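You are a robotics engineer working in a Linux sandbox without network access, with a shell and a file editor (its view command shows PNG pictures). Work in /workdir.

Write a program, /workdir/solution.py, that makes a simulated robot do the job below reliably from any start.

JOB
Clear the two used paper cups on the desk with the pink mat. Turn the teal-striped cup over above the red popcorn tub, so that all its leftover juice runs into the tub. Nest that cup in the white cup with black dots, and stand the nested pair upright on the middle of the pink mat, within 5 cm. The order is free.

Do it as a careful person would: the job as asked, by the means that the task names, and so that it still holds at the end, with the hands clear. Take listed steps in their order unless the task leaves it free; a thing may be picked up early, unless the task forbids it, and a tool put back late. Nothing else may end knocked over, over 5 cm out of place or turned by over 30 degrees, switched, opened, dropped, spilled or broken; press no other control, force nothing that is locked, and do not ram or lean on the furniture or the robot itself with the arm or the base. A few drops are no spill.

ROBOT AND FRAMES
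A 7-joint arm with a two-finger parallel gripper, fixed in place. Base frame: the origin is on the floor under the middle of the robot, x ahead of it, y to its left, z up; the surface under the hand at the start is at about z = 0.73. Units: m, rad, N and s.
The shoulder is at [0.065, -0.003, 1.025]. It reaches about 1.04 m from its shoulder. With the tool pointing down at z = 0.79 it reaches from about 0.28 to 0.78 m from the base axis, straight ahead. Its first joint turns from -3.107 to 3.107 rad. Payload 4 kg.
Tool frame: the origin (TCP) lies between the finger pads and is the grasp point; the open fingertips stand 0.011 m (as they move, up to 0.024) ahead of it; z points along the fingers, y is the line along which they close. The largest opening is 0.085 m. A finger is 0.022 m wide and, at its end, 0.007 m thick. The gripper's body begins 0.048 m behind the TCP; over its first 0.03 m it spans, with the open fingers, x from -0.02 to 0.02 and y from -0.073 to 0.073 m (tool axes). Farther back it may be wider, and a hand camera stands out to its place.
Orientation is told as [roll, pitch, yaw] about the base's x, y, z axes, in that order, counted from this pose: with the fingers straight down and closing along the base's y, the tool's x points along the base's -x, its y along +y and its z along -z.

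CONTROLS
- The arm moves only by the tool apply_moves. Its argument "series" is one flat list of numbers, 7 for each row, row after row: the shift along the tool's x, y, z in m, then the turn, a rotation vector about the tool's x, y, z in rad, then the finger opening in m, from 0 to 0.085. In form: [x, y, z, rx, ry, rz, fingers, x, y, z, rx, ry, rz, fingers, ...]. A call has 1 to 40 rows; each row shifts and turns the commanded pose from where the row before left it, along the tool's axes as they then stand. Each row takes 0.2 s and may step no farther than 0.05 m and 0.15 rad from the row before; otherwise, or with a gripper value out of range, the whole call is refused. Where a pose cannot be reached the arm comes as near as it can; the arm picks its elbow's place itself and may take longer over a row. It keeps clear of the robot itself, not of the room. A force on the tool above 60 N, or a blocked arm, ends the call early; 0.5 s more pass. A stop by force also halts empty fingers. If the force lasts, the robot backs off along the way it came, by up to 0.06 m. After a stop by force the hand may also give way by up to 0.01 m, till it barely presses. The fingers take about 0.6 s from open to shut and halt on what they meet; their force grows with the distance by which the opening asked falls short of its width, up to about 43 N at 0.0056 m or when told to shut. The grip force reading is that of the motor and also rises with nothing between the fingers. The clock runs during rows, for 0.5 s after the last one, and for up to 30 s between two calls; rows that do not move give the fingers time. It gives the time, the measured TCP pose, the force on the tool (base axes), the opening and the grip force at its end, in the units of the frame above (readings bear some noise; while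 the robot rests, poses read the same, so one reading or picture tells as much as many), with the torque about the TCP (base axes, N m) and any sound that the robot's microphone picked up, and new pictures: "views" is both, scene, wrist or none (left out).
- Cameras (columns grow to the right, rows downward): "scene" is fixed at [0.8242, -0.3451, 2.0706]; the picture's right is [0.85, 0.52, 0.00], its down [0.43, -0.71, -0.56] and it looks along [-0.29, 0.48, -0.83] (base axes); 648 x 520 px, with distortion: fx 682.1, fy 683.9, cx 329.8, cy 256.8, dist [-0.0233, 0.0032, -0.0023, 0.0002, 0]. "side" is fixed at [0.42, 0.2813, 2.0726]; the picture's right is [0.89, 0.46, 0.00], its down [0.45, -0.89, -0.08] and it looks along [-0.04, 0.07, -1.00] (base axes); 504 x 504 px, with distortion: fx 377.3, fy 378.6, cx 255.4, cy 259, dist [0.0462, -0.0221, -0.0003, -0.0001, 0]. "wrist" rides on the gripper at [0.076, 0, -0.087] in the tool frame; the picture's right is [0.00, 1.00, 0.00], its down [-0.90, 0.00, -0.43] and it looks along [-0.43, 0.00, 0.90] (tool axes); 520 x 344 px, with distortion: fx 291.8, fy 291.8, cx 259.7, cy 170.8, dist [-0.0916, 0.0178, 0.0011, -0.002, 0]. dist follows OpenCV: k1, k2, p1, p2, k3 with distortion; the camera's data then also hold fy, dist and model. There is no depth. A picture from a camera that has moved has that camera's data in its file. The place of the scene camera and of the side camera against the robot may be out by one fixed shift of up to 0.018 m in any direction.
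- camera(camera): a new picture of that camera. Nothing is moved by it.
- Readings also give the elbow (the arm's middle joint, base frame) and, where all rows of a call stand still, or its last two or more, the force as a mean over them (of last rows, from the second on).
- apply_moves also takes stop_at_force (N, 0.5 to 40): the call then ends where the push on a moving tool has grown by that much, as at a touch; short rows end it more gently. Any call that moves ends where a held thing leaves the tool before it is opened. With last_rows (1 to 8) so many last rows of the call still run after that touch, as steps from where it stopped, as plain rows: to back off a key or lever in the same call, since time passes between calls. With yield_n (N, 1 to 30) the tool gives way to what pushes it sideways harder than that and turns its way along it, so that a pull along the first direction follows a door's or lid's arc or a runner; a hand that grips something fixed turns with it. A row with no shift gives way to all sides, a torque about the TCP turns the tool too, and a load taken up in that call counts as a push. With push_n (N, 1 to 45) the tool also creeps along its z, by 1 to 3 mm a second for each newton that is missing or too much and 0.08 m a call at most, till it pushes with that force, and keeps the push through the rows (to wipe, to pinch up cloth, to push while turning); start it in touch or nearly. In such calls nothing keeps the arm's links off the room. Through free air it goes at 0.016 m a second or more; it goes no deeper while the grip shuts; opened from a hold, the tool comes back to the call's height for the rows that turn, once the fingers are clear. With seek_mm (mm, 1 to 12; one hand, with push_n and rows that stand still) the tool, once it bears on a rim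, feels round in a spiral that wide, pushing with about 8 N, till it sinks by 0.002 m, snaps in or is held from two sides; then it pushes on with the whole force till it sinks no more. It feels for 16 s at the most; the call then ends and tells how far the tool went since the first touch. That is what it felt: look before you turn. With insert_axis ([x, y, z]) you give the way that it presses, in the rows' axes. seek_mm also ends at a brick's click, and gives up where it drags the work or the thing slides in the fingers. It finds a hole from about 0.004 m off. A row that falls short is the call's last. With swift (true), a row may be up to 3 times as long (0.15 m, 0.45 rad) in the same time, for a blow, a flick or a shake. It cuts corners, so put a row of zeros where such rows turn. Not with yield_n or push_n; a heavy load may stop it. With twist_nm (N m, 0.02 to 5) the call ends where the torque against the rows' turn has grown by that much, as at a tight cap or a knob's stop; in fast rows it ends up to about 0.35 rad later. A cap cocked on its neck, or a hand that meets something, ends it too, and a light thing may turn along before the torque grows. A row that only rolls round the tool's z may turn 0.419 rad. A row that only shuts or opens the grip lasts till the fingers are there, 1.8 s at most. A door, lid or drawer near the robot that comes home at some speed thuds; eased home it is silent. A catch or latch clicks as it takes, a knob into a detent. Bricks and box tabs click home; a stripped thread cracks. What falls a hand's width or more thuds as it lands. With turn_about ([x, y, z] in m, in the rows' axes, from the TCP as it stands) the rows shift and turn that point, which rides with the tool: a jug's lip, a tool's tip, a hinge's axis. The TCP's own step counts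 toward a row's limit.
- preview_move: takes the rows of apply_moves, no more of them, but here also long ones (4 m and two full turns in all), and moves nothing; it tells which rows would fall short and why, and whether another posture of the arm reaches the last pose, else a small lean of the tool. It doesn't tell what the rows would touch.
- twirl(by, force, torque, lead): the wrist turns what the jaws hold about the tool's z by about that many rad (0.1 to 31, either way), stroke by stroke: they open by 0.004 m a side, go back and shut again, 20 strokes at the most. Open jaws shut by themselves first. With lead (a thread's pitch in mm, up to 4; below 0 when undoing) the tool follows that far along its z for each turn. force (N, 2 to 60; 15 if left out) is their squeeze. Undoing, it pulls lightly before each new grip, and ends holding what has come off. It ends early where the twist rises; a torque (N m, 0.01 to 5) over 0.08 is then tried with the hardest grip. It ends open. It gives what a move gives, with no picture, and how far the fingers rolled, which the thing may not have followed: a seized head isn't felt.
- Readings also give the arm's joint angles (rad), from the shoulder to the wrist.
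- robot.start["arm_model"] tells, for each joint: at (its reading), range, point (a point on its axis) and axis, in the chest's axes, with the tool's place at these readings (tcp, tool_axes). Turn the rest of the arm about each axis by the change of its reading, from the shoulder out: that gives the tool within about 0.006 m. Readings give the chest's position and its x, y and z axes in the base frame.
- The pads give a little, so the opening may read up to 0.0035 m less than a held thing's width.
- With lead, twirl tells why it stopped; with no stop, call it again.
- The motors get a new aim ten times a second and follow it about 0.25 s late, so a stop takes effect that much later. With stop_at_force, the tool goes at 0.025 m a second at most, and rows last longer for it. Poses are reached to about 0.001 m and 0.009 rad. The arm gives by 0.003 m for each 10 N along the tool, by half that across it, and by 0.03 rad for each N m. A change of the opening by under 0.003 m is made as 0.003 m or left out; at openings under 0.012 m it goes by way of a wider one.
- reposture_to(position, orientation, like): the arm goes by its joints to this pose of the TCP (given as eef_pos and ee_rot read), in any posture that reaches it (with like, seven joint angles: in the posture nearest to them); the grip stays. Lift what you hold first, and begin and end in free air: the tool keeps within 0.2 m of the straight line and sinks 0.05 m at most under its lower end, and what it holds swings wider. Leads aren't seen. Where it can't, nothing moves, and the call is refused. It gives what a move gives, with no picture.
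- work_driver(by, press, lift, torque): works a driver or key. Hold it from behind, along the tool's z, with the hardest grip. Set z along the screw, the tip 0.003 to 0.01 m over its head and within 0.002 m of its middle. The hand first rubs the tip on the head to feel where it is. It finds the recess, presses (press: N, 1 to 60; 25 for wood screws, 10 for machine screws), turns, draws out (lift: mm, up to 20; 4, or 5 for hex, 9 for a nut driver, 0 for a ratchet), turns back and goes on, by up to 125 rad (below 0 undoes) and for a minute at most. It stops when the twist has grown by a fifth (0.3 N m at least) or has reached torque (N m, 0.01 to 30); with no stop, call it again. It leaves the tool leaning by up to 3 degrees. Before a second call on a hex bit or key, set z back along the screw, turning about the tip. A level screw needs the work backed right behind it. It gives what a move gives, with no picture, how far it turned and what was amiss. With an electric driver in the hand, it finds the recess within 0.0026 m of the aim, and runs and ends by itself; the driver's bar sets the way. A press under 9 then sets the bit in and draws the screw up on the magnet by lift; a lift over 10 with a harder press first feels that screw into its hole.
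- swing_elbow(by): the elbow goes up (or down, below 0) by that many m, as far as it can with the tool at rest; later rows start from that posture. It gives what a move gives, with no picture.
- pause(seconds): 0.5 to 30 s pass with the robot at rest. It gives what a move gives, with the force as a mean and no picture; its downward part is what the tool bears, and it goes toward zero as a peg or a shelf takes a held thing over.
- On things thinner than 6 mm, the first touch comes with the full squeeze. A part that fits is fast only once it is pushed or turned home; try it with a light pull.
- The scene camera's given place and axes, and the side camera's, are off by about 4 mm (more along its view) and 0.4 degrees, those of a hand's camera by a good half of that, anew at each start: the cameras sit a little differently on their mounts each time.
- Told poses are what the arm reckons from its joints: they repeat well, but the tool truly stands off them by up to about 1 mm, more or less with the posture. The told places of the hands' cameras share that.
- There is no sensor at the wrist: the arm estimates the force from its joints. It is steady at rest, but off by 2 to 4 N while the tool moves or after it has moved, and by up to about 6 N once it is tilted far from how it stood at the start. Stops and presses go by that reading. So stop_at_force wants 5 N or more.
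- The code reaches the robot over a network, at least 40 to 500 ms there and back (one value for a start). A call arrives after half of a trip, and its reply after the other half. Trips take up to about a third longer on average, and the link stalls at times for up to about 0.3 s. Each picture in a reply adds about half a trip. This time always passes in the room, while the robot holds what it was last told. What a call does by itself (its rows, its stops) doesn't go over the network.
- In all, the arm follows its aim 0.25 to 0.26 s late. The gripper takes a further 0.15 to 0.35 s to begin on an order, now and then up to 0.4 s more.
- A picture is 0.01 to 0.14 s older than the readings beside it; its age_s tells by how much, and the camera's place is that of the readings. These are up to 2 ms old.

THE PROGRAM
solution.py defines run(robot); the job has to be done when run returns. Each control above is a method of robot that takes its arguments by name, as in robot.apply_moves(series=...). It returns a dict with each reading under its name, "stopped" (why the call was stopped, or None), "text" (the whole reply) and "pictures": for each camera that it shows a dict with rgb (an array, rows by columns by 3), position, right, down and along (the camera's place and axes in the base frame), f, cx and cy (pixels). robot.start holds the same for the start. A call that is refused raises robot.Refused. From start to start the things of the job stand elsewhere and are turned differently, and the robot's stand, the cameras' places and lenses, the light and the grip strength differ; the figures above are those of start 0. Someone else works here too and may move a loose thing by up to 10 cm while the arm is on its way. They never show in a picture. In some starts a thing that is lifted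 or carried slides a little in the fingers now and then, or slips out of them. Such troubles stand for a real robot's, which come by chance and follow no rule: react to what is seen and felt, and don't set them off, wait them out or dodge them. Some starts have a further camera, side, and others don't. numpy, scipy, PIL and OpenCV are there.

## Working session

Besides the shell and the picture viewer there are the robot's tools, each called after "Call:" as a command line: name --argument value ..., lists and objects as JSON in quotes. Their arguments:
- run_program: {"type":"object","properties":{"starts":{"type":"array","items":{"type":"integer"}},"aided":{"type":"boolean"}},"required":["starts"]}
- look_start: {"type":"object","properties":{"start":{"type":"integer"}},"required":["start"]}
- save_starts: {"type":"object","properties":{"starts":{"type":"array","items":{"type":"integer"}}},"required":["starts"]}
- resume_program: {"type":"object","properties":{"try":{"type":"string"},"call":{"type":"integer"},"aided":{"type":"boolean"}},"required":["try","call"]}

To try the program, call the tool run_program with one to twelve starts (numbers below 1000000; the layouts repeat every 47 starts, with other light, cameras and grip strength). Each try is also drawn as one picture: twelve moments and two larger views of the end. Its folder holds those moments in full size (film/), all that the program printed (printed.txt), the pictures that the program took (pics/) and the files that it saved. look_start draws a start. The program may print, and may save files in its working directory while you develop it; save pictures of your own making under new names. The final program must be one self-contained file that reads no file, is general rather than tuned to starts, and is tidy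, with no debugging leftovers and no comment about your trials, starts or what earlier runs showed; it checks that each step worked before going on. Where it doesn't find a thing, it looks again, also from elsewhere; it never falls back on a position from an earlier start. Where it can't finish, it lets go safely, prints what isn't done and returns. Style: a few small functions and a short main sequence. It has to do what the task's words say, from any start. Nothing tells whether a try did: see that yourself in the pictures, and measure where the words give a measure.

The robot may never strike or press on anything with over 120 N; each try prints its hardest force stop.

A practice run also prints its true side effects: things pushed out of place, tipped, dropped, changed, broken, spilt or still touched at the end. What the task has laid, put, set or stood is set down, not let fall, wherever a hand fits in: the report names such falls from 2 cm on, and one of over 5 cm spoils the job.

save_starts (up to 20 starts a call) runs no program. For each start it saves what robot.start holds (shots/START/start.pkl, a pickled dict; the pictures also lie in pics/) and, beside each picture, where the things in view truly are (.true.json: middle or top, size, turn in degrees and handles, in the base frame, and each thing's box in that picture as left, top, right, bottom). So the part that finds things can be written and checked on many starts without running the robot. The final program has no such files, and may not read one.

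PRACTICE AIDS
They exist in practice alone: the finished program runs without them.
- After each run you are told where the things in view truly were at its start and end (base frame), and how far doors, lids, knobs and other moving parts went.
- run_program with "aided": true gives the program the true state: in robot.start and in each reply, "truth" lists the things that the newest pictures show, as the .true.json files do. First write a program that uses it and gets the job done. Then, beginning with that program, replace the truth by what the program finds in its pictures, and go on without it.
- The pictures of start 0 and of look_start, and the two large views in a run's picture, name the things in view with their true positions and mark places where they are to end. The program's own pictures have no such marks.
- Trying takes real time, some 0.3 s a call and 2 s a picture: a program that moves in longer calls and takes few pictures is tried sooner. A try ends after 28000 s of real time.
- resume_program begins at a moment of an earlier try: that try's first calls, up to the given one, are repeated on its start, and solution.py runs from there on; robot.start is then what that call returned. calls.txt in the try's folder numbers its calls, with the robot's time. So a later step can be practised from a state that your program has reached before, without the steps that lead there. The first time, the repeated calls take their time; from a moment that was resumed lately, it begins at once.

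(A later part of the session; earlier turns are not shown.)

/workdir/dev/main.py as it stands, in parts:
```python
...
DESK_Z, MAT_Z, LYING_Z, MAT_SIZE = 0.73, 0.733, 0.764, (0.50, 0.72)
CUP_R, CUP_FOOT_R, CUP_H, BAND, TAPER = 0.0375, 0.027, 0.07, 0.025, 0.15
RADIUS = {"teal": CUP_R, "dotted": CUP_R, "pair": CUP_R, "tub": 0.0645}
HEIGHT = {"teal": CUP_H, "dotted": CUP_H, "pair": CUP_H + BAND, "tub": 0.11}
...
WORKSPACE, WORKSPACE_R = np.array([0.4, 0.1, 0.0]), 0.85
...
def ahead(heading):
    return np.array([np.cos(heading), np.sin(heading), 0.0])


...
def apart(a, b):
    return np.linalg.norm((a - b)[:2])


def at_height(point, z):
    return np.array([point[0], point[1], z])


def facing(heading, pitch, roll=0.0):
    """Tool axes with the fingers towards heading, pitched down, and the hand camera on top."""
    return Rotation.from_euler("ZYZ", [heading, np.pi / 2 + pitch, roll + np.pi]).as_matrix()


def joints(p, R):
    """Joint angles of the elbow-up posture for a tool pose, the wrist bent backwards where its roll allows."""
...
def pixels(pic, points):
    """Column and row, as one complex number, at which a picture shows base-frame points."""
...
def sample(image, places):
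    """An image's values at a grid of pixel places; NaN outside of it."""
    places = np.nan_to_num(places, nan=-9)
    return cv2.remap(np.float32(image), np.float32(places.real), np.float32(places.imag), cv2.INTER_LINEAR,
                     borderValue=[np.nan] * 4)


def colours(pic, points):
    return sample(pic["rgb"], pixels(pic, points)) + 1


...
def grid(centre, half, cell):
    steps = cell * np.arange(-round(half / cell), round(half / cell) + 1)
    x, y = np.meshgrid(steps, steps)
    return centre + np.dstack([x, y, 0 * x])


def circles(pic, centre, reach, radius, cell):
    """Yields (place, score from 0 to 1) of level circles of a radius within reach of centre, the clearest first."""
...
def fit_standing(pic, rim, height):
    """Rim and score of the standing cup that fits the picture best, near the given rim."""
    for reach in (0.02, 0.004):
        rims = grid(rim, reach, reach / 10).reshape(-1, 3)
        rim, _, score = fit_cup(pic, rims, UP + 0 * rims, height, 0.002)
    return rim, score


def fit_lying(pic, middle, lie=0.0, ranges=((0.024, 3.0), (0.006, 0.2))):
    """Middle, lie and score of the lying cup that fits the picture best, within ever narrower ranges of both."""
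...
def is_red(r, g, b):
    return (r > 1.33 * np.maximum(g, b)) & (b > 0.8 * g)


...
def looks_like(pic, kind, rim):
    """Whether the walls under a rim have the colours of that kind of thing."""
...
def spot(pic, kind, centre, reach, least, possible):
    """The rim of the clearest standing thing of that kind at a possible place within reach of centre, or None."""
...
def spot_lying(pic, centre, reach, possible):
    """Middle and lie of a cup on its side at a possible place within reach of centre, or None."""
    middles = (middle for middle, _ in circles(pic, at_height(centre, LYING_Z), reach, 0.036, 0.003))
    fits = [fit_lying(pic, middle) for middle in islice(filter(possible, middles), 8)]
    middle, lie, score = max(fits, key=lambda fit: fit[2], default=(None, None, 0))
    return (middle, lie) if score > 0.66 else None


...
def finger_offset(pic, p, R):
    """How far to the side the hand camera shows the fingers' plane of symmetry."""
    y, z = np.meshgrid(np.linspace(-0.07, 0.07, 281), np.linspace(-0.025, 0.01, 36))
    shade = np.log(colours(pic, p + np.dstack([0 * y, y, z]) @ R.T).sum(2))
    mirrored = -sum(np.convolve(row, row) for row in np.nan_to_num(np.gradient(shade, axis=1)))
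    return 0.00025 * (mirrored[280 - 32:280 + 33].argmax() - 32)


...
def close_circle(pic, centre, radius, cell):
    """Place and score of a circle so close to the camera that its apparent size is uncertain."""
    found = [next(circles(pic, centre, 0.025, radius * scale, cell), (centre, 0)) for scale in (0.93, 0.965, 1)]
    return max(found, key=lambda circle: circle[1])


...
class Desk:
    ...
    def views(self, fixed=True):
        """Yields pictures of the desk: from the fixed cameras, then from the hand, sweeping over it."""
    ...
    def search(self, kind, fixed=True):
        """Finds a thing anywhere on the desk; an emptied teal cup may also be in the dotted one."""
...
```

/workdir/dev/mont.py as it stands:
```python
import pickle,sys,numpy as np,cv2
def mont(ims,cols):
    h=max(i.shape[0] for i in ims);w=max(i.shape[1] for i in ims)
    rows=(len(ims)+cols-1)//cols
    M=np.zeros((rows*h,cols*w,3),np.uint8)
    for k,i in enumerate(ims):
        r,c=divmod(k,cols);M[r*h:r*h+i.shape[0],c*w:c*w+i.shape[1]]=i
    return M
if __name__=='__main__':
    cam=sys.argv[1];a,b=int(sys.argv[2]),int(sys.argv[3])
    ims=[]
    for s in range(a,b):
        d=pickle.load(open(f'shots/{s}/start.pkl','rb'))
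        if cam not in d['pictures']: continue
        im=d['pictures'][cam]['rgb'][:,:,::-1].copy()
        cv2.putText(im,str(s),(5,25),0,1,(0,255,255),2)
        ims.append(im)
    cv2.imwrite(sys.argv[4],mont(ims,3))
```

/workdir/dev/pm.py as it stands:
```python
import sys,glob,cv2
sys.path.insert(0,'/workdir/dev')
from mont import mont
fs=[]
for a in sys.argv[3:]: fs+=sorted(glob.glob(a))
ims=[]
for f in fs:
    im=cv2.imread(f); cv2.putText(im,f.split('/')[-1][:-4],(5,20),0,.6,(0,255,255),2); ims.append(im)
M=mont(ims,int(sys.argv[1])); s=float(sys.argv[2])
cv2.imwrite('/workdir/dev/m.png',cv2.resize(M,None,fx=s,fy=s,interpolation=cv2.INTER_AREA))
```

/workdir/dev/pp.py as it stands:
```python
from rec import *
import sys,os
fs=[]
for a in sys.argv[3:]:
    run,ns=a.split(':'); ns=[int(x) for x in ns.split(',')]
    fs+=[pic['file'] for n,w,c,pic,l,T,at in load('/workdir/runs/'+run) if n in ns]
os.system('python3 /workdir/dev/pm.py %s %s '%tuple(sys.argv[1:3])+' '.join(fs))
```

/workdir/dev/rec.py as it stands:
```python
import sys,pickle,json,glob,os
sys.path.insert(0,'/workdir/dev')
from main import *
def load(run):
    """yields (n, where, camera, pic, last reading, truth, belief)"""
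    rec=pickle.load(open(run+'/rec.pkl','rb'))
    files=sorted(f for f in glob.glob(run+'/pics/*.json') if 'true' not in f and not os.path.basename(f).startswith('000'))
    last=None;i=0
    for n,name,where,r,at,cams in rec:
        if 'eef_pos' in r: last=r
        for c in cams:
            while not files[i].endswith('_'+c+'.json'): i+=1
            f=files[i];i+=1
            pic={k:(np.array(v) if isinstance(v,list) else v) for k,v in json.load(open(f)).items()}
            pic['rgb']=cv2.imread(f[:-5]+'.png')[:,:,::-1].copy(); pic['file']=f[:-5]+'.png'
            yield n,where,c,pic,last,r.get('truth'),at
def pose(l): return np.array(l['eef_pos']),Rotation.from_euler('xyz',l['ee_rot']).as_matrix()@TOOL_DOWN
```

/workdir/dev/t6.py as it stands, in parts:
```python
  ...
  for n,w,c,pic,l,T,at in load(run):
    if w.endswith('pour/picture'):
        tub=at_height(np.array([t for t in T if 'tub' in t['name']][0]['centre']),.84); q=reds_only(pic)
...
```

View /workdir/dev/m1.png

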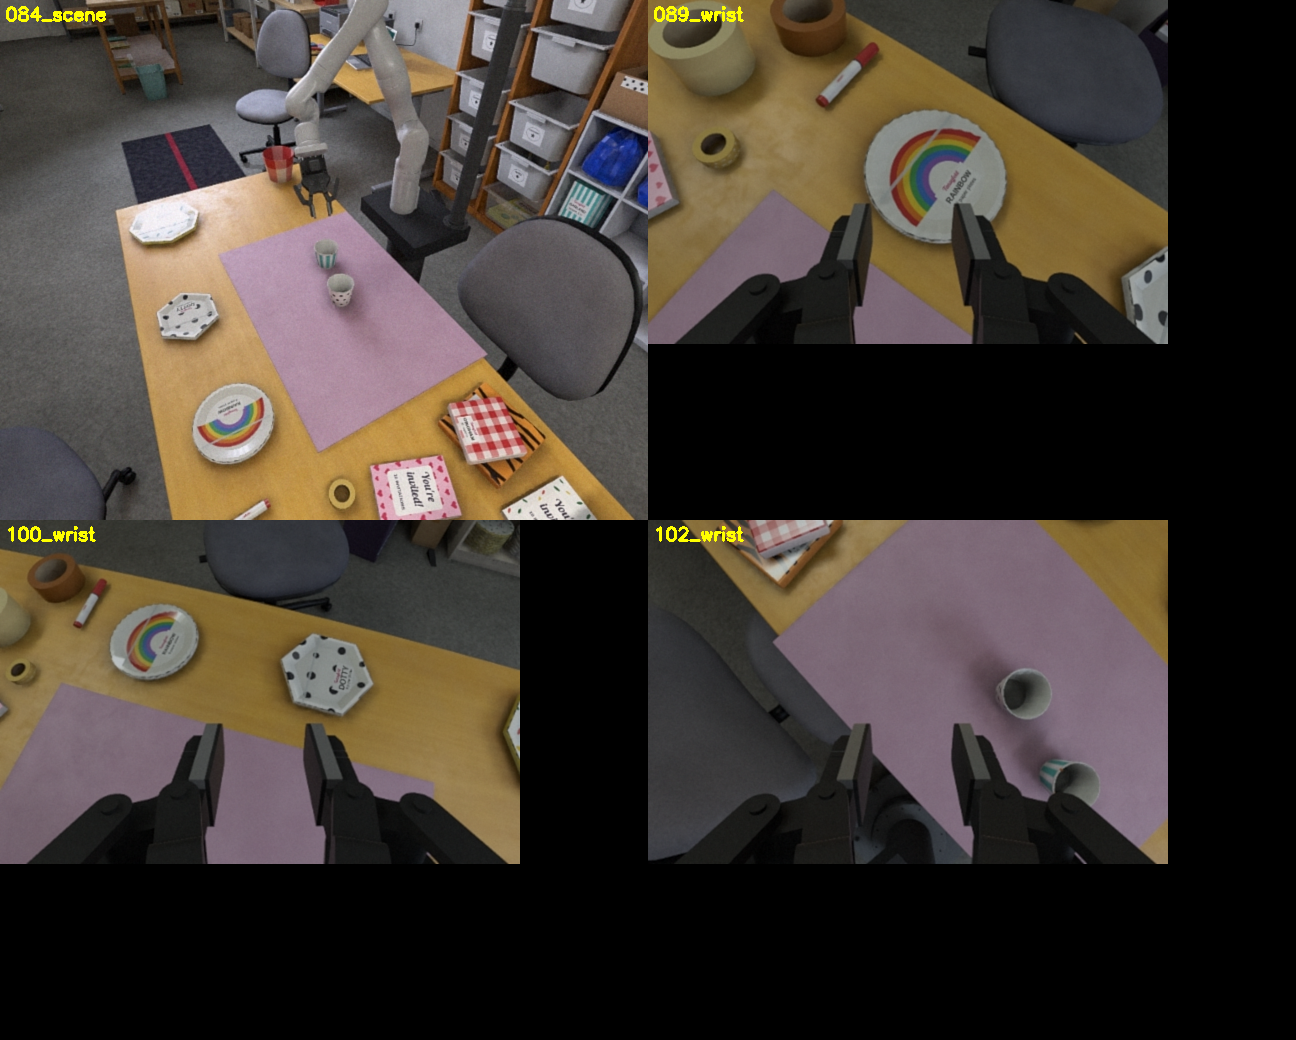

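View /workdir/dev/m.png

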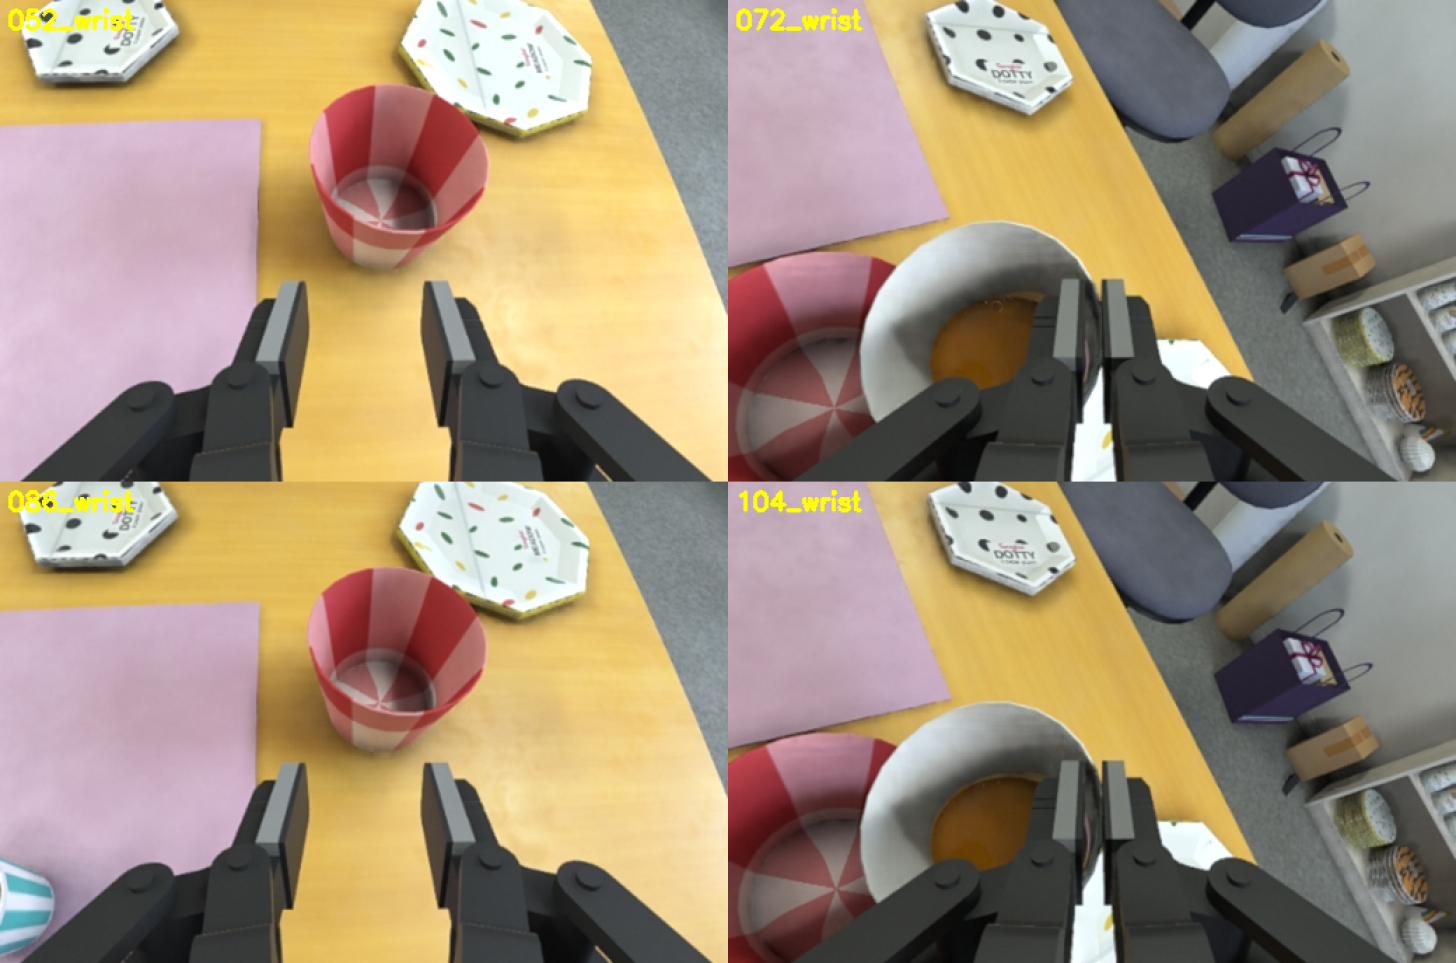

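```bash
cd /workdir/dev; cat > t40.py <<'E'
from rec import *
for n,w,c,pic,l,T,at in load('/workdir/runs/032_start50'):
    if n==68:
        print(at)
        for kind in ('pair','teal','dotted'):
            for rim,score in islice(circles(pic,at_height(WORKSPACE,DESK_Z+HEIGHT[kind]),WORKSPACE_R,CUP_R,0.003),8):
                r,o=fit_standing(pic,rim,HEIGHT[kind])
                print(kind,np.round(r,3),round(float(score),2),round(float(o),2),looks_like(pic,kind,r),round(float(fit_lying(pic,r)[2]),2))
ims=[]
for run in sorted(glob.glob('/workdir/runs/032_*')):
  k=0
  for n,w,c,pic,l,T,at in load(run):
    if w.endswith('pour/picture'):
        rim=at['tub']; points = grid(rim, 0.16, 0.004)
        col=colours(pic, points)
        red = is_red(*np.moveaxis(cv2.GaussianBlur(col, (0, 0), 1) + 8, -1, 0))
        beyond = np.linalg.norm(points - rim, axis=2)[red] - RADIUS["tub"]
        print(run[-7:],n,np.sum(abs(beyond + 0.01) < 0.01), np.sum(beyond > 0.015), len(beyond))
        im=np.nan_to_num(col).clip(0,255).astype(np.uint8); m=im.copy(); m[red]=(0,255,0)
        im=cv2.resize(np.hstack([im,m]),None,fx=3,fy=3,interpolation=cv2.INTER_NEAREST)
        cv2.circle(im,(121,121),int(.0645/.004*3),(0,0,255),1); cv2.putText(im,run[-2:],(5,20),0,.6,(0,255,255),2)
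        ims.append(im[:,:,::-1].copy()); break
from mont import mont
cv2.imwrite('m.png',mont(ims,3))
E
python3 t40.py
```

```text
{'teal': None, 'dotted': array([0.48666674, 0.28446204, 0.803     ]), 'tub': array([ 0.379, -0.44 ,  0.84 ])}
pair [0.49  0.293 0.825] 0.74 0.64 False 0.6
pair [0.88  0.512 0.825] 0.59 0.56 True 0.44
pair [0.125 0.064 0.825] 0.53 0.24 False 0.34
pair [ 0.285 -0.545  0.825] 0.52 0.28 False 0.44
pair [-0.376  0.384  0.825] 0.5 0.15 False 0.26
pair [0.026 0.222 0.825] 0.48 0.34 False 0.39
pair [-0.259  0.201  0.825] 0.48 0.27 False 0.46
pair [-0.265  0.15   0.825] 0.46 0.37 False 0.41
teal [0.479 0.276 0.8  ] 0.74 0.69 False 0.61
teal [0.881 0.498 0.8  ] 0.57 0.63 True 0.43
teal [ 0.268 -0.607  0.8  ] 0.55 0.3 False 0.33
teal [0.114 0.044 0.8  ] 0.51 0.23 False 0.34
teal [-0.308  0.177  0.8  ] 0.48 0.32 False 0.29
teal [ 0.445 -0.562  0.8  ] 0.47 0.44 False 0.66
teal [1.095 0.555 0.8  ] 0.47 0.32 False 0.41
teal [-0.012  0.225  0.8  ] 0.46 0.28 False 0.39
dotted [0.479 0.276 0.8  ] 0.74 0.69 True 0.61
dotted [0.881 0.498 0.8  ] 0.57 0.63 False 0.43
dotted [ 0.268 -0.607  0.8  ] 0.55 0.3 True 0.33
dotted [0.114 0.044 0.8  ] 0.51 0.23 True 0.34
dotted [-0.308  0.177  0.8  ] 0.48 0.32 False 0.29
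dotted [ 0.445 -0.562  0.8  ] 0.47 0.44 True 0.66
dotted [1.095 0.555 0.8  ] 0.47 0.32 False 0.41
dotted [-0.012  0.225  0.8  ] 0.46 0.28 False 0.39
start47 43 53 0 172
start48 75 55 0 174
start50 56 49 0 164
start52 44 40 0 155
start55 46 46 0 176
start56 47 36 2 176
start57 43 37 0 153
start60 49 50 0 153
start61 44 64 0 194
start63 55 13 0 70
start65 76 64 0 212
start66 44 43 0 154
```

View /workdir/dev/m.png

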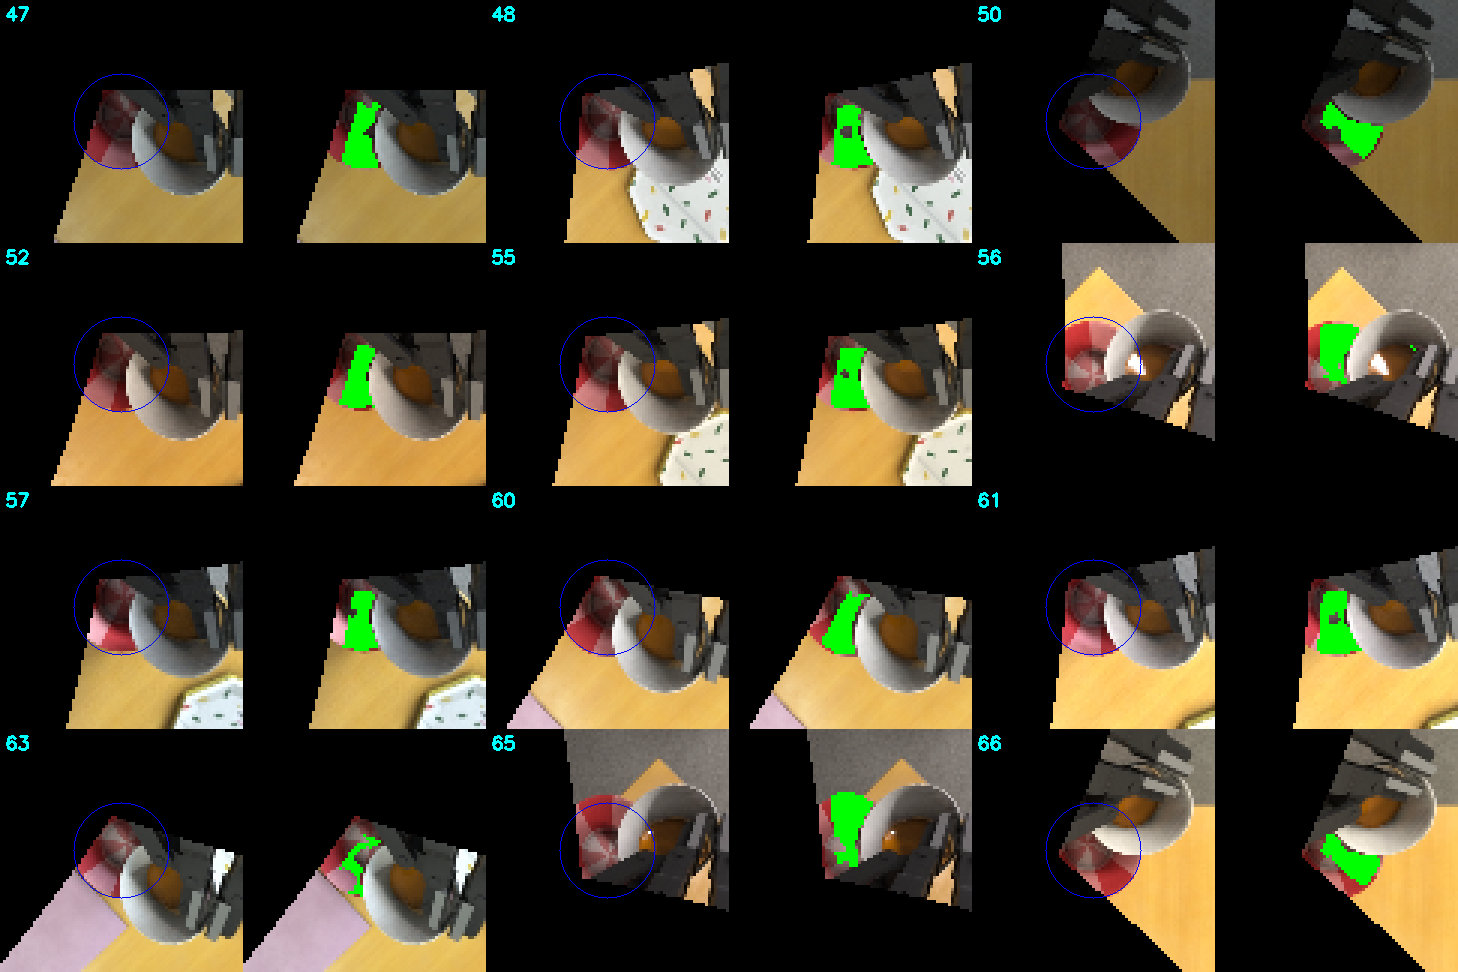

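```bash
cd /workdir/dev; cat > t41.py <<'E'
from rec import *
for n,w,c,pic,l,T,at in load('/workdir/runs/032_start50'):
    if n==68:
        t=np.array([0.452,0.131,0.803])
        for z in (0.8,0.803,.81,.82):
          for rim,score in islice(circles(pic,at_height(t,z),0.05,CUP_R,0.003),1):
            r,o=fit_standing(pic,rim,CUP_H); print(z,np.round(rim,3),score,np.round(r,3),o,looks_like(pic,'teal',r))
        print(fit_standing(pic,t,CUP_H), pic['position'],pic['f'])
        a=cv2.resize(pic['rgb'][225:320,295:375,::-1],None,fx=8,fy=8,interpolation=cv2.INTER_CUBIC)
        b=np.nan_to_num(colours(pic,grid(np.array([.46,.2,.8]),.19,.003))).clip(0,255).astype(np.uint8)[:,:,::-1]
        b=cv2.resize(b,(760,760),interpolation=cv2.INTER_NEAREST)
        cv2.imwrite('m.png',np.hstack([a,b]))
E
python3 t41.py; cat t17.py
```

```text
0.8 [0.443 0.113 0.8  ] 0.43136042 [0.446 0.114 0.8  ] 0.4960245007605187 True
0.803 [0.443 0.116 0.803] 0.4315352 [0.447 0.117 0.803] 0.4972351223591667 True
0.81 [0.446 0.125 0.81 ] 0.42884004 [0.45  0.124 0.81 ] 0.49902361148951185 True
0.82 [0.452 0.134 0.82 ] 0.41462135 [0.455 0.134 0.82 ] 0.4964104388967852 True
(array([0.4472, 0.1174, 0.803 ]), np.float64(0.4967949885026555)) [0.8534 0.9265 1.5946] 379.5
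import sys,pickle,json,time
sys.path.insert(0,'/workdir/dev')
from main import *
import main
class R_: pass
for s in range(20):
    d=pickle.load(open(f'/workdir/shots/{s}/start.pkl','rb'))
    T=json.load(open(f'/workdir/shots/{s}/pics/000_scene.true.json'))['things']
    r=R_(); r.start=d; n=[0]
    def cam(camera): n[0]+=1; return {'pictures':d['pictures']}
    r.camera=cam
    arm=Arm(r); desk=Desk(arm); t=time.process_time()
    try: desk.survey()
    except Exception as ex: print(s,'FAIL',repr(ex),desk.at); continue
    print(s,'pics',n[0],'%.1fs'%(time.process_time()-t),' '.join('%s %.0f'%(k,1000*min(apart(v,np.array(x['centre'])) for x in T)) for k,v in desk.at.items()),'teal-dotted %.2f'%apart(desk.at['teal'],desk.at['dotted']))
```

View /workdir/dev/m.png

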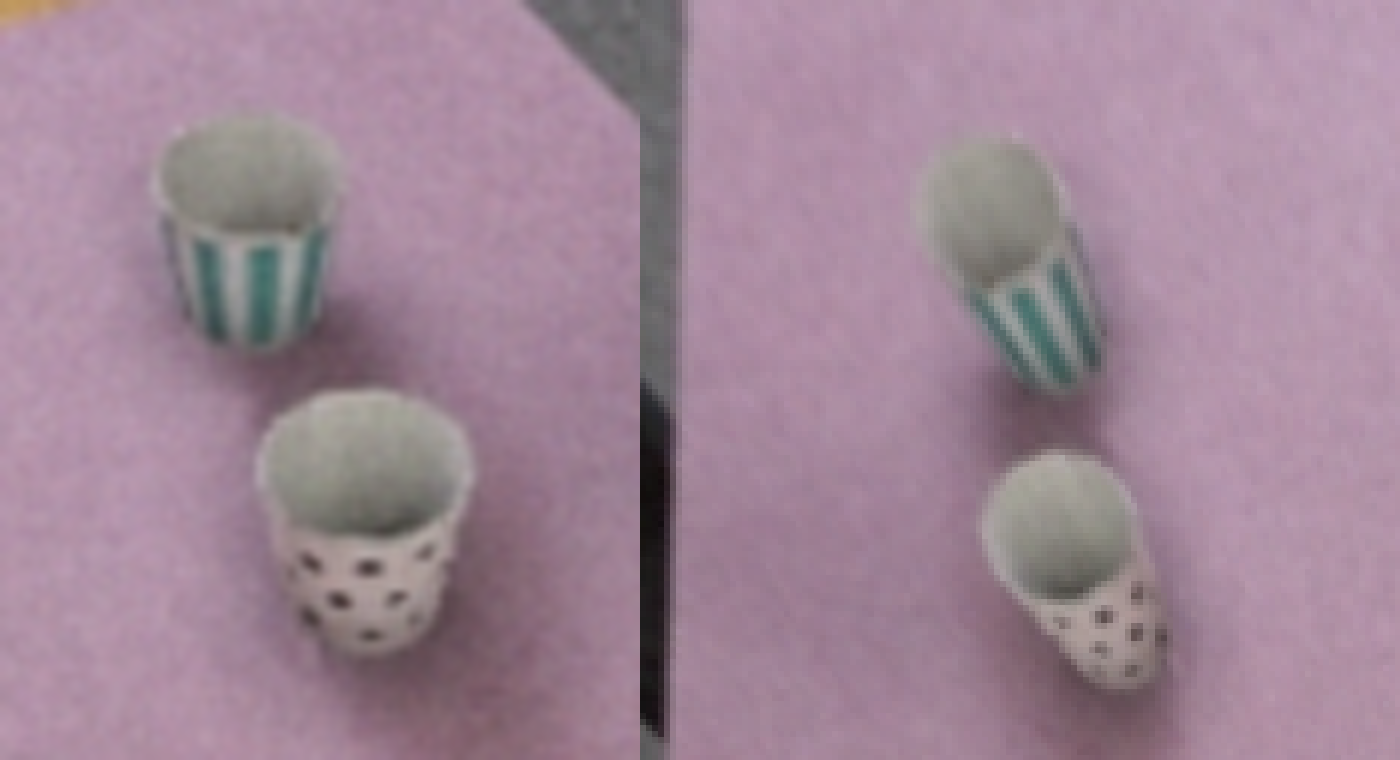

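```bash
cd /workdir/dev; cat > t42.py <<'E'
from rec import *
import time
k=0
for n,w,c,pic,l,T,at in load('/workdir/runs/032_start50'):
    if 80<=n<=98 or n==3:
        out=[]
        for kind in ('teal','dotted','tub'):
            t=time.process_time()
            r=spot(pic,kind,at_height(WORKSPACE,DESK_Z+HEIGHT[kind]),WORKSPACE_R,0.53,lambda p:True)
            out.append('%s %s %.1fs'%(kind,None if r is None else np.round(r[:2],3),time.process_time()-t))
        t=time.process_time(); ly=spot_lying(pic, WORKSPACE, WORKSPACE_R, lambda p:True)
        print(n,c,out,ly,'%.1f'%(time.process_time()-t))
E
python3 t42.py; cd ..; for f in runs/0[23]*/trace.txt; do n=$(grep -c "approach/search" $f); [ $n -gt 0 ] && echo $f $n; done; grep -h "popcorn tub middle" runs/*/*.txt | head -3; ls runs/032_start47
```

```text
3 side ['teal None 3.2s', 'dotted [ 0.646 -0.32 ] 1.4s', 'tub [ 0.373 -0.452] 0.6s'] None 5.5
80 wrist ['teal None 1.1s', 'dotted [0.482 0.287] 1.3s', 'tub None 0.6s'] None 4.0
82 wrist ['teal None 0.9s', 'dotted [0.941 0.765] 0.9s', 'tub None 0.6s'] None 5.1
84 wrist ['teal None 0.9s', 'dotted [0.487 0.283] 0.9s', 'tub None 0.5s'] None 3.5
86 wrist ['teal None 1.6s', 'dotted [0.818 0.857] 1.2s', 'tub None 0.6s'] None 3.7
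88 wrist ['teal None 0.7s', 'dotted None 0.9s', 'tub None 0.6s'] None 3.7
90 wrist ['teal None 0.8s', 'dotted None 0.8s', 'tub None 0.6s'] None 3.6
92 wrist ['teal [0.451 0.13 ] 0.9s', 'dotted None 0.9s', 'tub None 0.5s'] None 3.3
94 wrist ['teal None 0.8s', 'dotted None 0.8s', 'tub None 0.5s'] None 3.8
96 wrist ['teal None 0.6s', 'dotted None 0.7s', 'tub [ 0.379 -0.437] 0.5s'] None 3.5
98 wrist ['teal None 0.6s', 'dotted None 0.6s', 'tub None 0.5s'] None 3.4
runs/020_start3/trace.txt 42
runs/023_start8/trace.txt 4
runs/023_start9/trace.txt 1
runs/025_start3/trace.txt 2
runs/032_start50/trace.txt 231
calls.txt
film
film.png
pics
printed.txt
rec.pkl
solution.py
trace.txt
```

```bash
cd /workdir/dev; cat > t43.py <<'E'
from rec import *
out=[]
for run in sorted(glob.glob('/workdir/runs/0*')):
  if not os.path.exists(run+'/rec.pkl'): continue
  try:
    for n,w,c,pic,l,T,at in load(run):
      if w.endswith('pour/picture') and c=='wrist' and at.get('tub') is not None:
        tt=[t['centre'] for t in (T or []) if t['name']=='popcorn tub']
        out.append((os.path.basename(run),n,pic,at['tub'],l,tt[0] if tt else None)); break
  except Exception as e: print(run,e)
print(len(out),[o[0] for o in out])
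pickle.dump(out,open('pourpics.pkl','wb'))
for o in out:
    if o[5] is not None and apart(o[3],np.array(o[5]))>0.01: print(o[0],apart(o[3],np.array(o[5])))
E
python3 t43.py
```

```text
69 ['007_start0', '007_start4', '008_start0', '008_start4', '010_start0', '010_start1', '010_start2', '014_start11', '014_start12', '014_start13', '014_start14', '014_start3', '014_start4', '014_start5', '014_start6', '014_start7', '014_start8', '014_start9', '020_start0', '022_start1', '022_start10', '022_start13', '022_start14', '022_start3', '022_start5', '022_start8', '022_start9', '023_start0', '023_start1', '023_start10', '023_start13', '023_start3', '023_start5', '023_start8', '023_start9', '024_start11', '024_start12', '024_start14', '024_start15', '024_start16', '024_start17', '024_start18', '024_start19', '024_start2', '024_start4', '024_start6', '024_start7', '025_start3', '026_start10', '027_start3', '028_start5', '029_start9', '030_start13', '031_start15', '031_start2', '031_start6', '031_start7', '032_start47', '032_start48', '032_start50', '032_start52', '032_start55', '032_start56', '032_start57', '032_start60', '032_start61', '032_start63', '032_start65', '032_start66']
007_start4 0.01185326959112965
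008_start4 0.01314610208388782
014_start13 0.02464163143949685
014_start14 0.013746272221951667
014_start3 0.024876695922087466
014_start4 0.012416923934694873
014_start5 0.01252397700413079
014_start7 0.017569575976670613
031_start15 0.04526650756633868
031_start2 0.04115653494641484
031_start6 0.038713449119063846
031_start7 0.03788534654246728
```

```bash
cd /workdir/dev; cat > t44.py <<'E'
from rec import *
for n,w,c,pic,l,T,at in load('/workdir/runs/032_start50'):
    if n==72: break
mask=(cv2.GaussianBlur(pic['rgb'],(0,0),2).max(2)<75); mask[:195]=0
mask=cv2.dilate(mask.astype(np.uint8),np.ones((9,9))); 
for x in range(520):
    ys=np.nonzero(mask[:,x])[0]
    if len(ys): mask[ys.min():,x]=1
mask[200:,205:315]=1
p0,R0=pose(l); cam=R0.T@(pic['position']-p0); ax={k:R0.T@pic[k] for k in ('right','down','along')}
def cover(views):
    P=grid(np.array([.4,.2,.8]),.8,.01); cnt=np.zeros(P.shape[:2])
    for az,reach,pitch,z in views:
        p,R=at_height(reach*ahead(az),z),facing(az,pitch)
        c={**pic,'position':p+R@cam,**{k:R@v for k,v in ax.items()}}
        ok=np.linalg.norm((P-c['position'])[...,:2],axis=2)/(c['position'][2]-.8)>0.3
        ok&=np.linalg.norm(P-c['position'],axis=2)<0.75
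        for o in [(.04,0,0),(-.04,0,0),(0,.04,0),(0,-.04,0),(0,0,-.07)]:
            ok&=sample(mask,pixels(c,P+o))<0.5
        cnt+=ok
    r=np.hypot(P[...,0],P[...,1]); a=np.arctan2(P[...,1],P[...,0]); reg=(r>.38)&(r<.98)&(a>-1)&(a<1.55)
    print('0:%.3f 1:%.3f 2+:%.3f'%((cnt[reg]==0).mean(),(cnt[reg]==1).mean(),(cnt[reg]>1).mean()),[np.round(joints(at_height(v[1]*ahead(v[0]),v[3]),facing(v[0],v[2]))[[1,3,5]],2).tolist() for v in views[:2]])
    im=cv2.applyColorMap((cnt*50).clip(0,255).astype(np.uint8),cv2.COLORMAP_JET); im[~reg]//=3
    return cv2.resize(im,None,fx=2,fy=2)
ims=[]
A=(0.3,0.85,1.3,-0.25,-0.8); B=(0.3,0.7,1.1,1.5,-0.1,-0.5,-0.9)
for az,rp in [(A,((.5,1.1,1.12),(.66,.7,1.12))),(A,((.42,1.2,1.12),(.66,.7,1.12))),(A,((.42,1.1,1.12),(.6,.7,1.12))),(B,((.42,1.2,1.12),)),(B,((.42,1.1,1.12),)),(B,((.42,1.1,1.12),(.62,.7,1.12))),(B,((.42,1.2,1.12),(.62,.7,1.12))),(B,((.4,1.2,1.08),(.58,.8,1.12)))]:
    ims.append(cover([(a,*x) for a in az for x in rp]))
from mont import mont
cv2.imwrite('m.png',mont(ims,4))
E
python3 t44.py
cat > t45.py <<'E'
from rec import *
D=pickle.load(open('pourpics.pkl','rb'))
def test(pic,rim,k):
    points = grid(rim, 0.16, 0.004)
    pic={**pic,'rgb':cv2.GaussianBlur(pic['rgb'],(0,0),3)}
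    r,g,b=np.moveaxis(colours(pic, points)+8, -1, 0)
    red=(r > k*g) & (r>1.15*b) & (b > 0.8 * g)
    beyond = np.linalg.norm(points - rim, axis=2)[red] - RADIUS["tub"]
    return int(np.sum(abs(beyond + 0.01) < 0.01)), int(np.sum(beyond > 0.015)), int(np.sum(beyond<0))
for name,n,pic,rim,l,tt in D:
    if name<'020': continue
    print(name,[test(pic,rim,k) for k in (1.33,1.4,1.5)])
E
python3 t45.py
```

```text
0:0.150 1:0.303 2+:0.548 [[-0.02, 1.75, 0.94], [0.18, 1.78, 0.31]]
0:0.173 1:0.347 2+:0.480 [[-0.15, 1.82, 1.09], [0.18, 1.78, 0.31]]
0:0.053 1:0.268 2+:0.679 [[-0.21, 1.91, 0.97], [0.05, 1.94, 0.29]]
0:0.548 1:0.119 2+:0.333 [[-0.15, 1.82, 1.09], [-0.11, 1.8, 1.09]]
0:0.478 1:0.129 2+:0.392 [[-0.21, 1.91, 0.97], [-0.18, 1.89, 0.97]]
0:0.036 1:0.105 2+:0.858 [[-0.21, 1.91, 0.97], [0.09, 1.89, 0.29]]
0:0.039 1:0.185 2+:0.776 [[-0.15, 1.82, 1.09], [0.09, 1.89, 0.29]]
0:0.026 1:0.108 2+:0.867 [[-0.18, 1.98, 0.97], [0.03, 1.88, 0.46]]
020_start0 [(13, 0, 13), (8, 0, 8), (5, 0, 5)]
022_start1 [(87, 0, 297), (85, 0, 282), (62, 0, 234)]
022_start10 [(96, 0, 319), (95, 0, 306), (82, 0, 277)]
022_start13 [(107, 0, 308), (105, 0, 298), (101, 0, 274)]
022_start14 [(100, 0, 338), (99, 0, 324), (96, 0, 308)]
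022_start3 [(103, 0, 352), (103, 0, 329), (103, 0, 311)]
022_start5 [(89, 0, 349), (89, 0, 336), (88, 0, 323)]
022_start8 [(93, 0, 301), (91, 0, 279), (70, 0, 236)]
022_start9 [(99, 6, 308), (99, 0, 295), (94, 0, 269)]
023_start0 [(81, 0, 275), (81, 0, 260), (72, 0, 224)]
023_start1 [(95, 0, 326), (92, 0, 310), (73, 0, 258)]
023_start10 [(74, 0, 292), (73, 0, 280), (59, 0, 250)]
023_start13 [(91, 0, 319), (89, 0, 302), (79, 0, 265)]
023_start3 [(93, 0, 328), (92, 0, 315), (92, 0, 297)]
023_start5 [(84, 0, 337), (84, 0, 326), (84, 0, 312)]
023_start8 [(90, 0, 299), (89, 0, 275), (66, 0, 234)]
023_start9 [(95, 0, 326), (94, 0, 315), (92, 0, 289)]
024_start11 [(93, 2, 284), (92, 0, 272), (90, 0, 249)]
024_start12 [(85, 1, 269), (82, 0, 249), (73, 0, 219)]
024_start14 [(95, 0, 328), (95, 0, 318), (90, 0, 300)]
024_start15 [(78, 0, 301), (77, 0, 288), (77, 0, 270)]
024_start16 [(85, 0, 278), (73, 0, 251), (54, 0, 206)]
024_start17 [(86, 0, 256), (81, 0, 237), (78, 0, 205)]
024_start18 [(84, 0, 272), (82, 0, 256), (64, 0, 217)]
024_start19 [(84, 0, 297), (84, 0, 285), (84, 0, 265)]
024_start2 [(73, 1, 286), (73, 0, 272), (72, 0, 251)]
024_start4 [(84, 0, 276), (84, 0, 262), (80, 0, 247)]
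024_start6 [(95, 0, 283), (93, 0, 269), (89, 0, 246)]
024_start7 [(76, 0, 290), (67, 0, 260), (60, 0, 216)]
025_start3 [(56, 0, 282), (54, 0, 259), (52, 0, 241)]
026_start10 [(74, 0, 299), (73, 0, 284), (58, 0, 257)]
027_start3 [(101, 0, 352), (100, 0, 342), (100, 0, 321)]
028_start5 [(81, 0, 184), (80, 0, 181), (80, 0, 180)]
029_start9 [(92, 0, 197), (92, 0, 197), (88, 0, 191)]
030_start13 [(83, 0, 181), (81, 0, 178), (74, 0, 169)]
031_start15 [(17, 0, 135), (16, 0, 130), (14, 0, 123)]
031_start2 [(86, 106, 244), (83, 105, 235), (78, 105, 221)]
031_start6 [(90, 144, 224), (89, 138, 210), (85, 129, 195)]
031_start7 [(51, 23, 192), (44, 23, 180), (29, 21, 150)]
032_start47 [(85, 0, 283), (84, 0, 258), (55, 0, 208)]
032_start48 [(84, 0, 277), (83, 0, 252), (77, 0, 227)]
032_start50 [(84, 0, 303), (84, 0, 288), (80, 0, 255)]
032_start52 [(73, 0, 278), (73, 0, 269), (72, 0, 243)]
032_start55 [(78, 0, 302), (78, 0, 288), (75, 0, 260)]
032_start56 [(64, 1, 273), (64, 0, 265), (59, 0, 242)]
032_start57 [(54, 0, 258), (43, 0, 221), (42, 0, 193)]
032_start60 [(89, 0, 308), (87, 0, 297), (82, 0, 251)]
032_start61 [(94, 0, 310), (94, 0, 300), (87, 0, 266)]
032_start63 [(77, 0, 244), (40, 0, 189), (36, 0, 155)]
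032_start65 [(95, 0, 257), (94, 0, 241), (93, 0, 222)]
032_start66 [(80, 0, 282), (78, 0, 269), (77, 0, 251)]
```

View /workdir/dev/m.png

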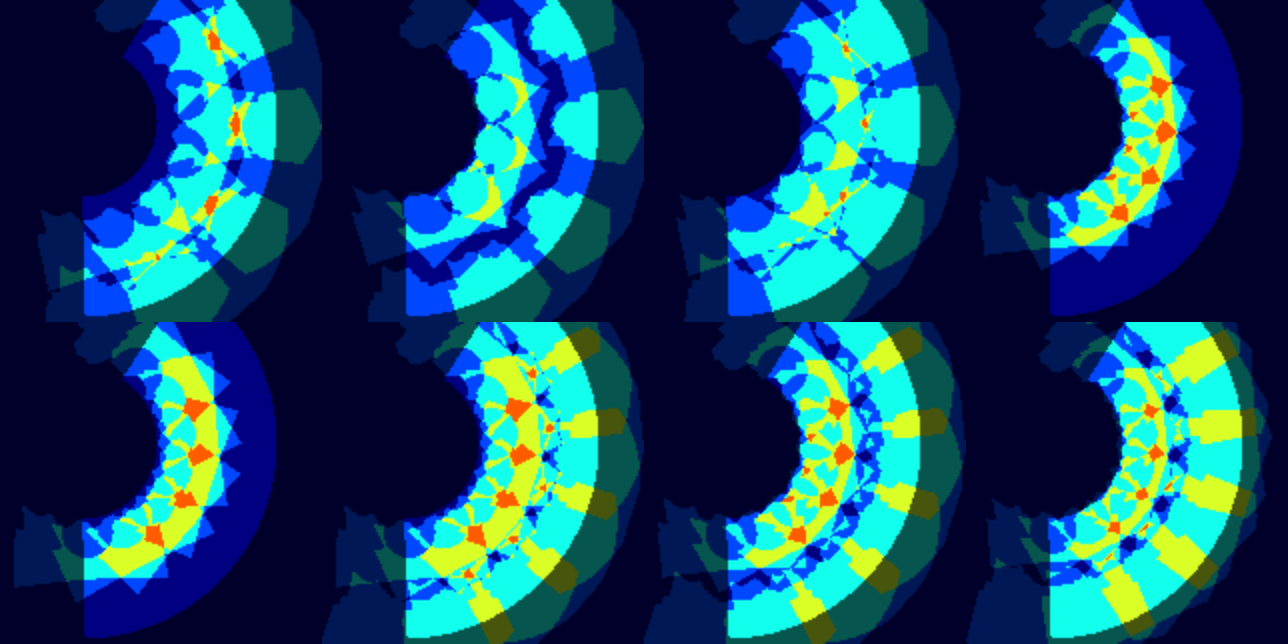

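```bash
cd /workdir; grep -H "^near \[ *-\?[0-9]*\. " runs/02[2-9]*/printed.txt runs/03*/printed.txt | sed 's/printed.txt:near//' | python3 -c "
import sys,re,numpy as np
L=[]
for l in sys.stdin:
    m=re.search(r'\[(.*)\] (.*)',l); v=[float(x) for x in m.group(1).split()]
    L.append((np.hypot(*v),float(m.group(2)),l.split()[0]))
L.sort(); print(len(L)); print([(round(a),b) for a,b,c in L])
"; cat > dev/t46.py <<'E'
from rec import *
for run in sorted(glob.glob('/workdir/runs/032_*')):
  out=[]
  for n,w,c,pic,l,T,at in load(run):
    if w.endswith('grasp/picture'):
        best=min((k for k in at if at[k] is not None and k!='tub'),key=lambda k:apart(at[k],np.array(l['eef_pos'])))
        off=finger_offset(pic,*pose(l)); pic={**pic,'position':pic['position']-off*pic['right']}
        rim,score=close_circle(pic,at[best],CUP_R,0.003); out.append('%d:%.0f/%.2f'%(n,1000*apart(rim,at[best]),score))
  print(run[-7:],out)
E
cd dev; python3 t46.py
```

```text
114
[(0, 0.59), (0, 0.61), (0, 0.62), (0, 0.63), (0, 0.63), (0, 0.64), (0, 0.64), (0, 0.66), (0, 0.66), (0, 0.67), (0, 0.7), (0, 0.7), (0, 0.7), (0, 0.72), (0, 0.72), (0, 0.73), (0, 0.74), (0, 0.74), (0, 0.74), (0, 0.75), (0, 0.75), (0, 0.76), (0, 0.77), (0, 0.79), (0, 0.79), (0, 0.79), (0, 0.79), (0, 0.79), (0, 0.8), (0, 0.8), (0, 0.8), (0, 0.8), (0, 0.8), (0, 0.8), (0, 0.8), (0, 0.81), (0, 0.81), (0, 0.81), (0, 0.81), (0, 0.81), (0, 0.82), (0, 0.82), (0, 0.82), (0, 0.82), (0, 0.82), (0, 0.82), (0, 0.82), (0, 0.83), (0, 0.83), (0, 0.83), (0, 0.84), (0, 0.85), (0, 0.85), (0, 0.85), (0, 0.88), (0, 0.88), (0, 0.88), (0, 0.88), (3, 0.38), (3, 0.39), (3, 0.63), (3, 0.63), (3, 0.63), (3, 0.64), (3, 0.65), (3, 0.67), (3, 0.67), (3, 0.68), (3, 0.68), (3, 0.68), (3, 0.69), (3, 0.69), (3, 0.69), (3, 0.69), (3, 0.69), (3, 0.7), (3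, 0.71), (3, 0.71), (3, 0.71), (3, 0.72), (3, 0.73), (3, 0.74), (3, 0.74), (3, 0.75), (3, 0.76), (3, 0.77), (3, 0.77), (3, 0.78), (3, 0.78), (3, 0.79), (3, 0.79), (3, 0.8), (3, 0.8), (3, 0.8), (3, 0.8), (3, 0.8), (3, 0.81), (3, 0.81), (3, 0.82), (3, 0.82), (3, 0.83), (3, 0.83), (3, 0.85), (4, 0.64), (4, 0.72), (4, 0.72), (4, 0.74), (4, 0.78), (9, 0.13), (13, 0.19), (16, 0.11), (18, 0.2), (19, 0.32), (24, 0.16)]
start47 ['11:4/0.81', '36:3/0.87']
start48 ['11:24/0.13', '23:0/0.74', '41:0/0.57', '68:3/0.79']
start50 ['12:20/0.19', '24:3/0.83', '49:4/0.75']
start52 ['12:0/0.67', '37:3/0.86']
start55 ['12:4/0.80', '39:3/0.89']
start56 ['11:3/0.83', '40:3/0.82']
start57 ['11:4/0.84', '36:3/0.81']
start60 ['16:3/0.81', '42:0/0.73', '77:3/0.62']
start61 ['12:3/0.85', '37:3/0.78']
start63 ['12:17/0.22', '23:0/0.76', '48:3/0.86', '74:3/0.71', '101:0/0.70', '126:3/0.70', '151:3/0.69', '176:3/0.69', '201:3/0.68', '226:3/0.69', '251:3/0.69', '276:3/0.68', '301:3/0.71', '326:0/0.69']
start65 ['11:4/0.72', '37:3/0.66', '69:0/0.68', '100:3/0.77', '130:0/0.58']
start66 ['11:0/0.80', '37:0/0.71', '66:0/0.54']
```

```bash
cd /workdir; grep -H -B1 -A2 "^near .* 0\.3[0-9]$" runs/02[2-9]*/printed.txt runs/03*/printed.txt | cut -c1-160; grep -n "grasp/picture" runs/023_start8/trace.txt | cut -c1-100;  cd dev; python3 pp.py 2 1.2 032_start66:66 032_start48:41 032_start65:130 032_start60:77
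```

```text
runs/025_start3/printed.txt:near [3. 0.] 0.38
runs/025_start3/printed.txt-centre_dotted: the dotted cup has moved
runs/025_start3/printed.txt:near [0. 3.] 0.39
runs/025_start3/printed.txt-centre_dotted: the dotted cup has moved
runs/025_start3/printed.txt-lying [ 0.68038877 -0.09567243  0.76923033] [0.12539353 0.9807878  0.14943813] 0.8081572678425604
--
runs/031_start2/printed.txt:near [15. 12.] 0.32
runs/031_start2/printed.txt-centre_dotted: the dotted cup has moved
runs/031_start2/printed.txt-near [0. 0.] 0.7
12:12 centre_dotted/pick/grasp/picture wrist
41:41 empty_teal/pick/grasp/picture wrist
```

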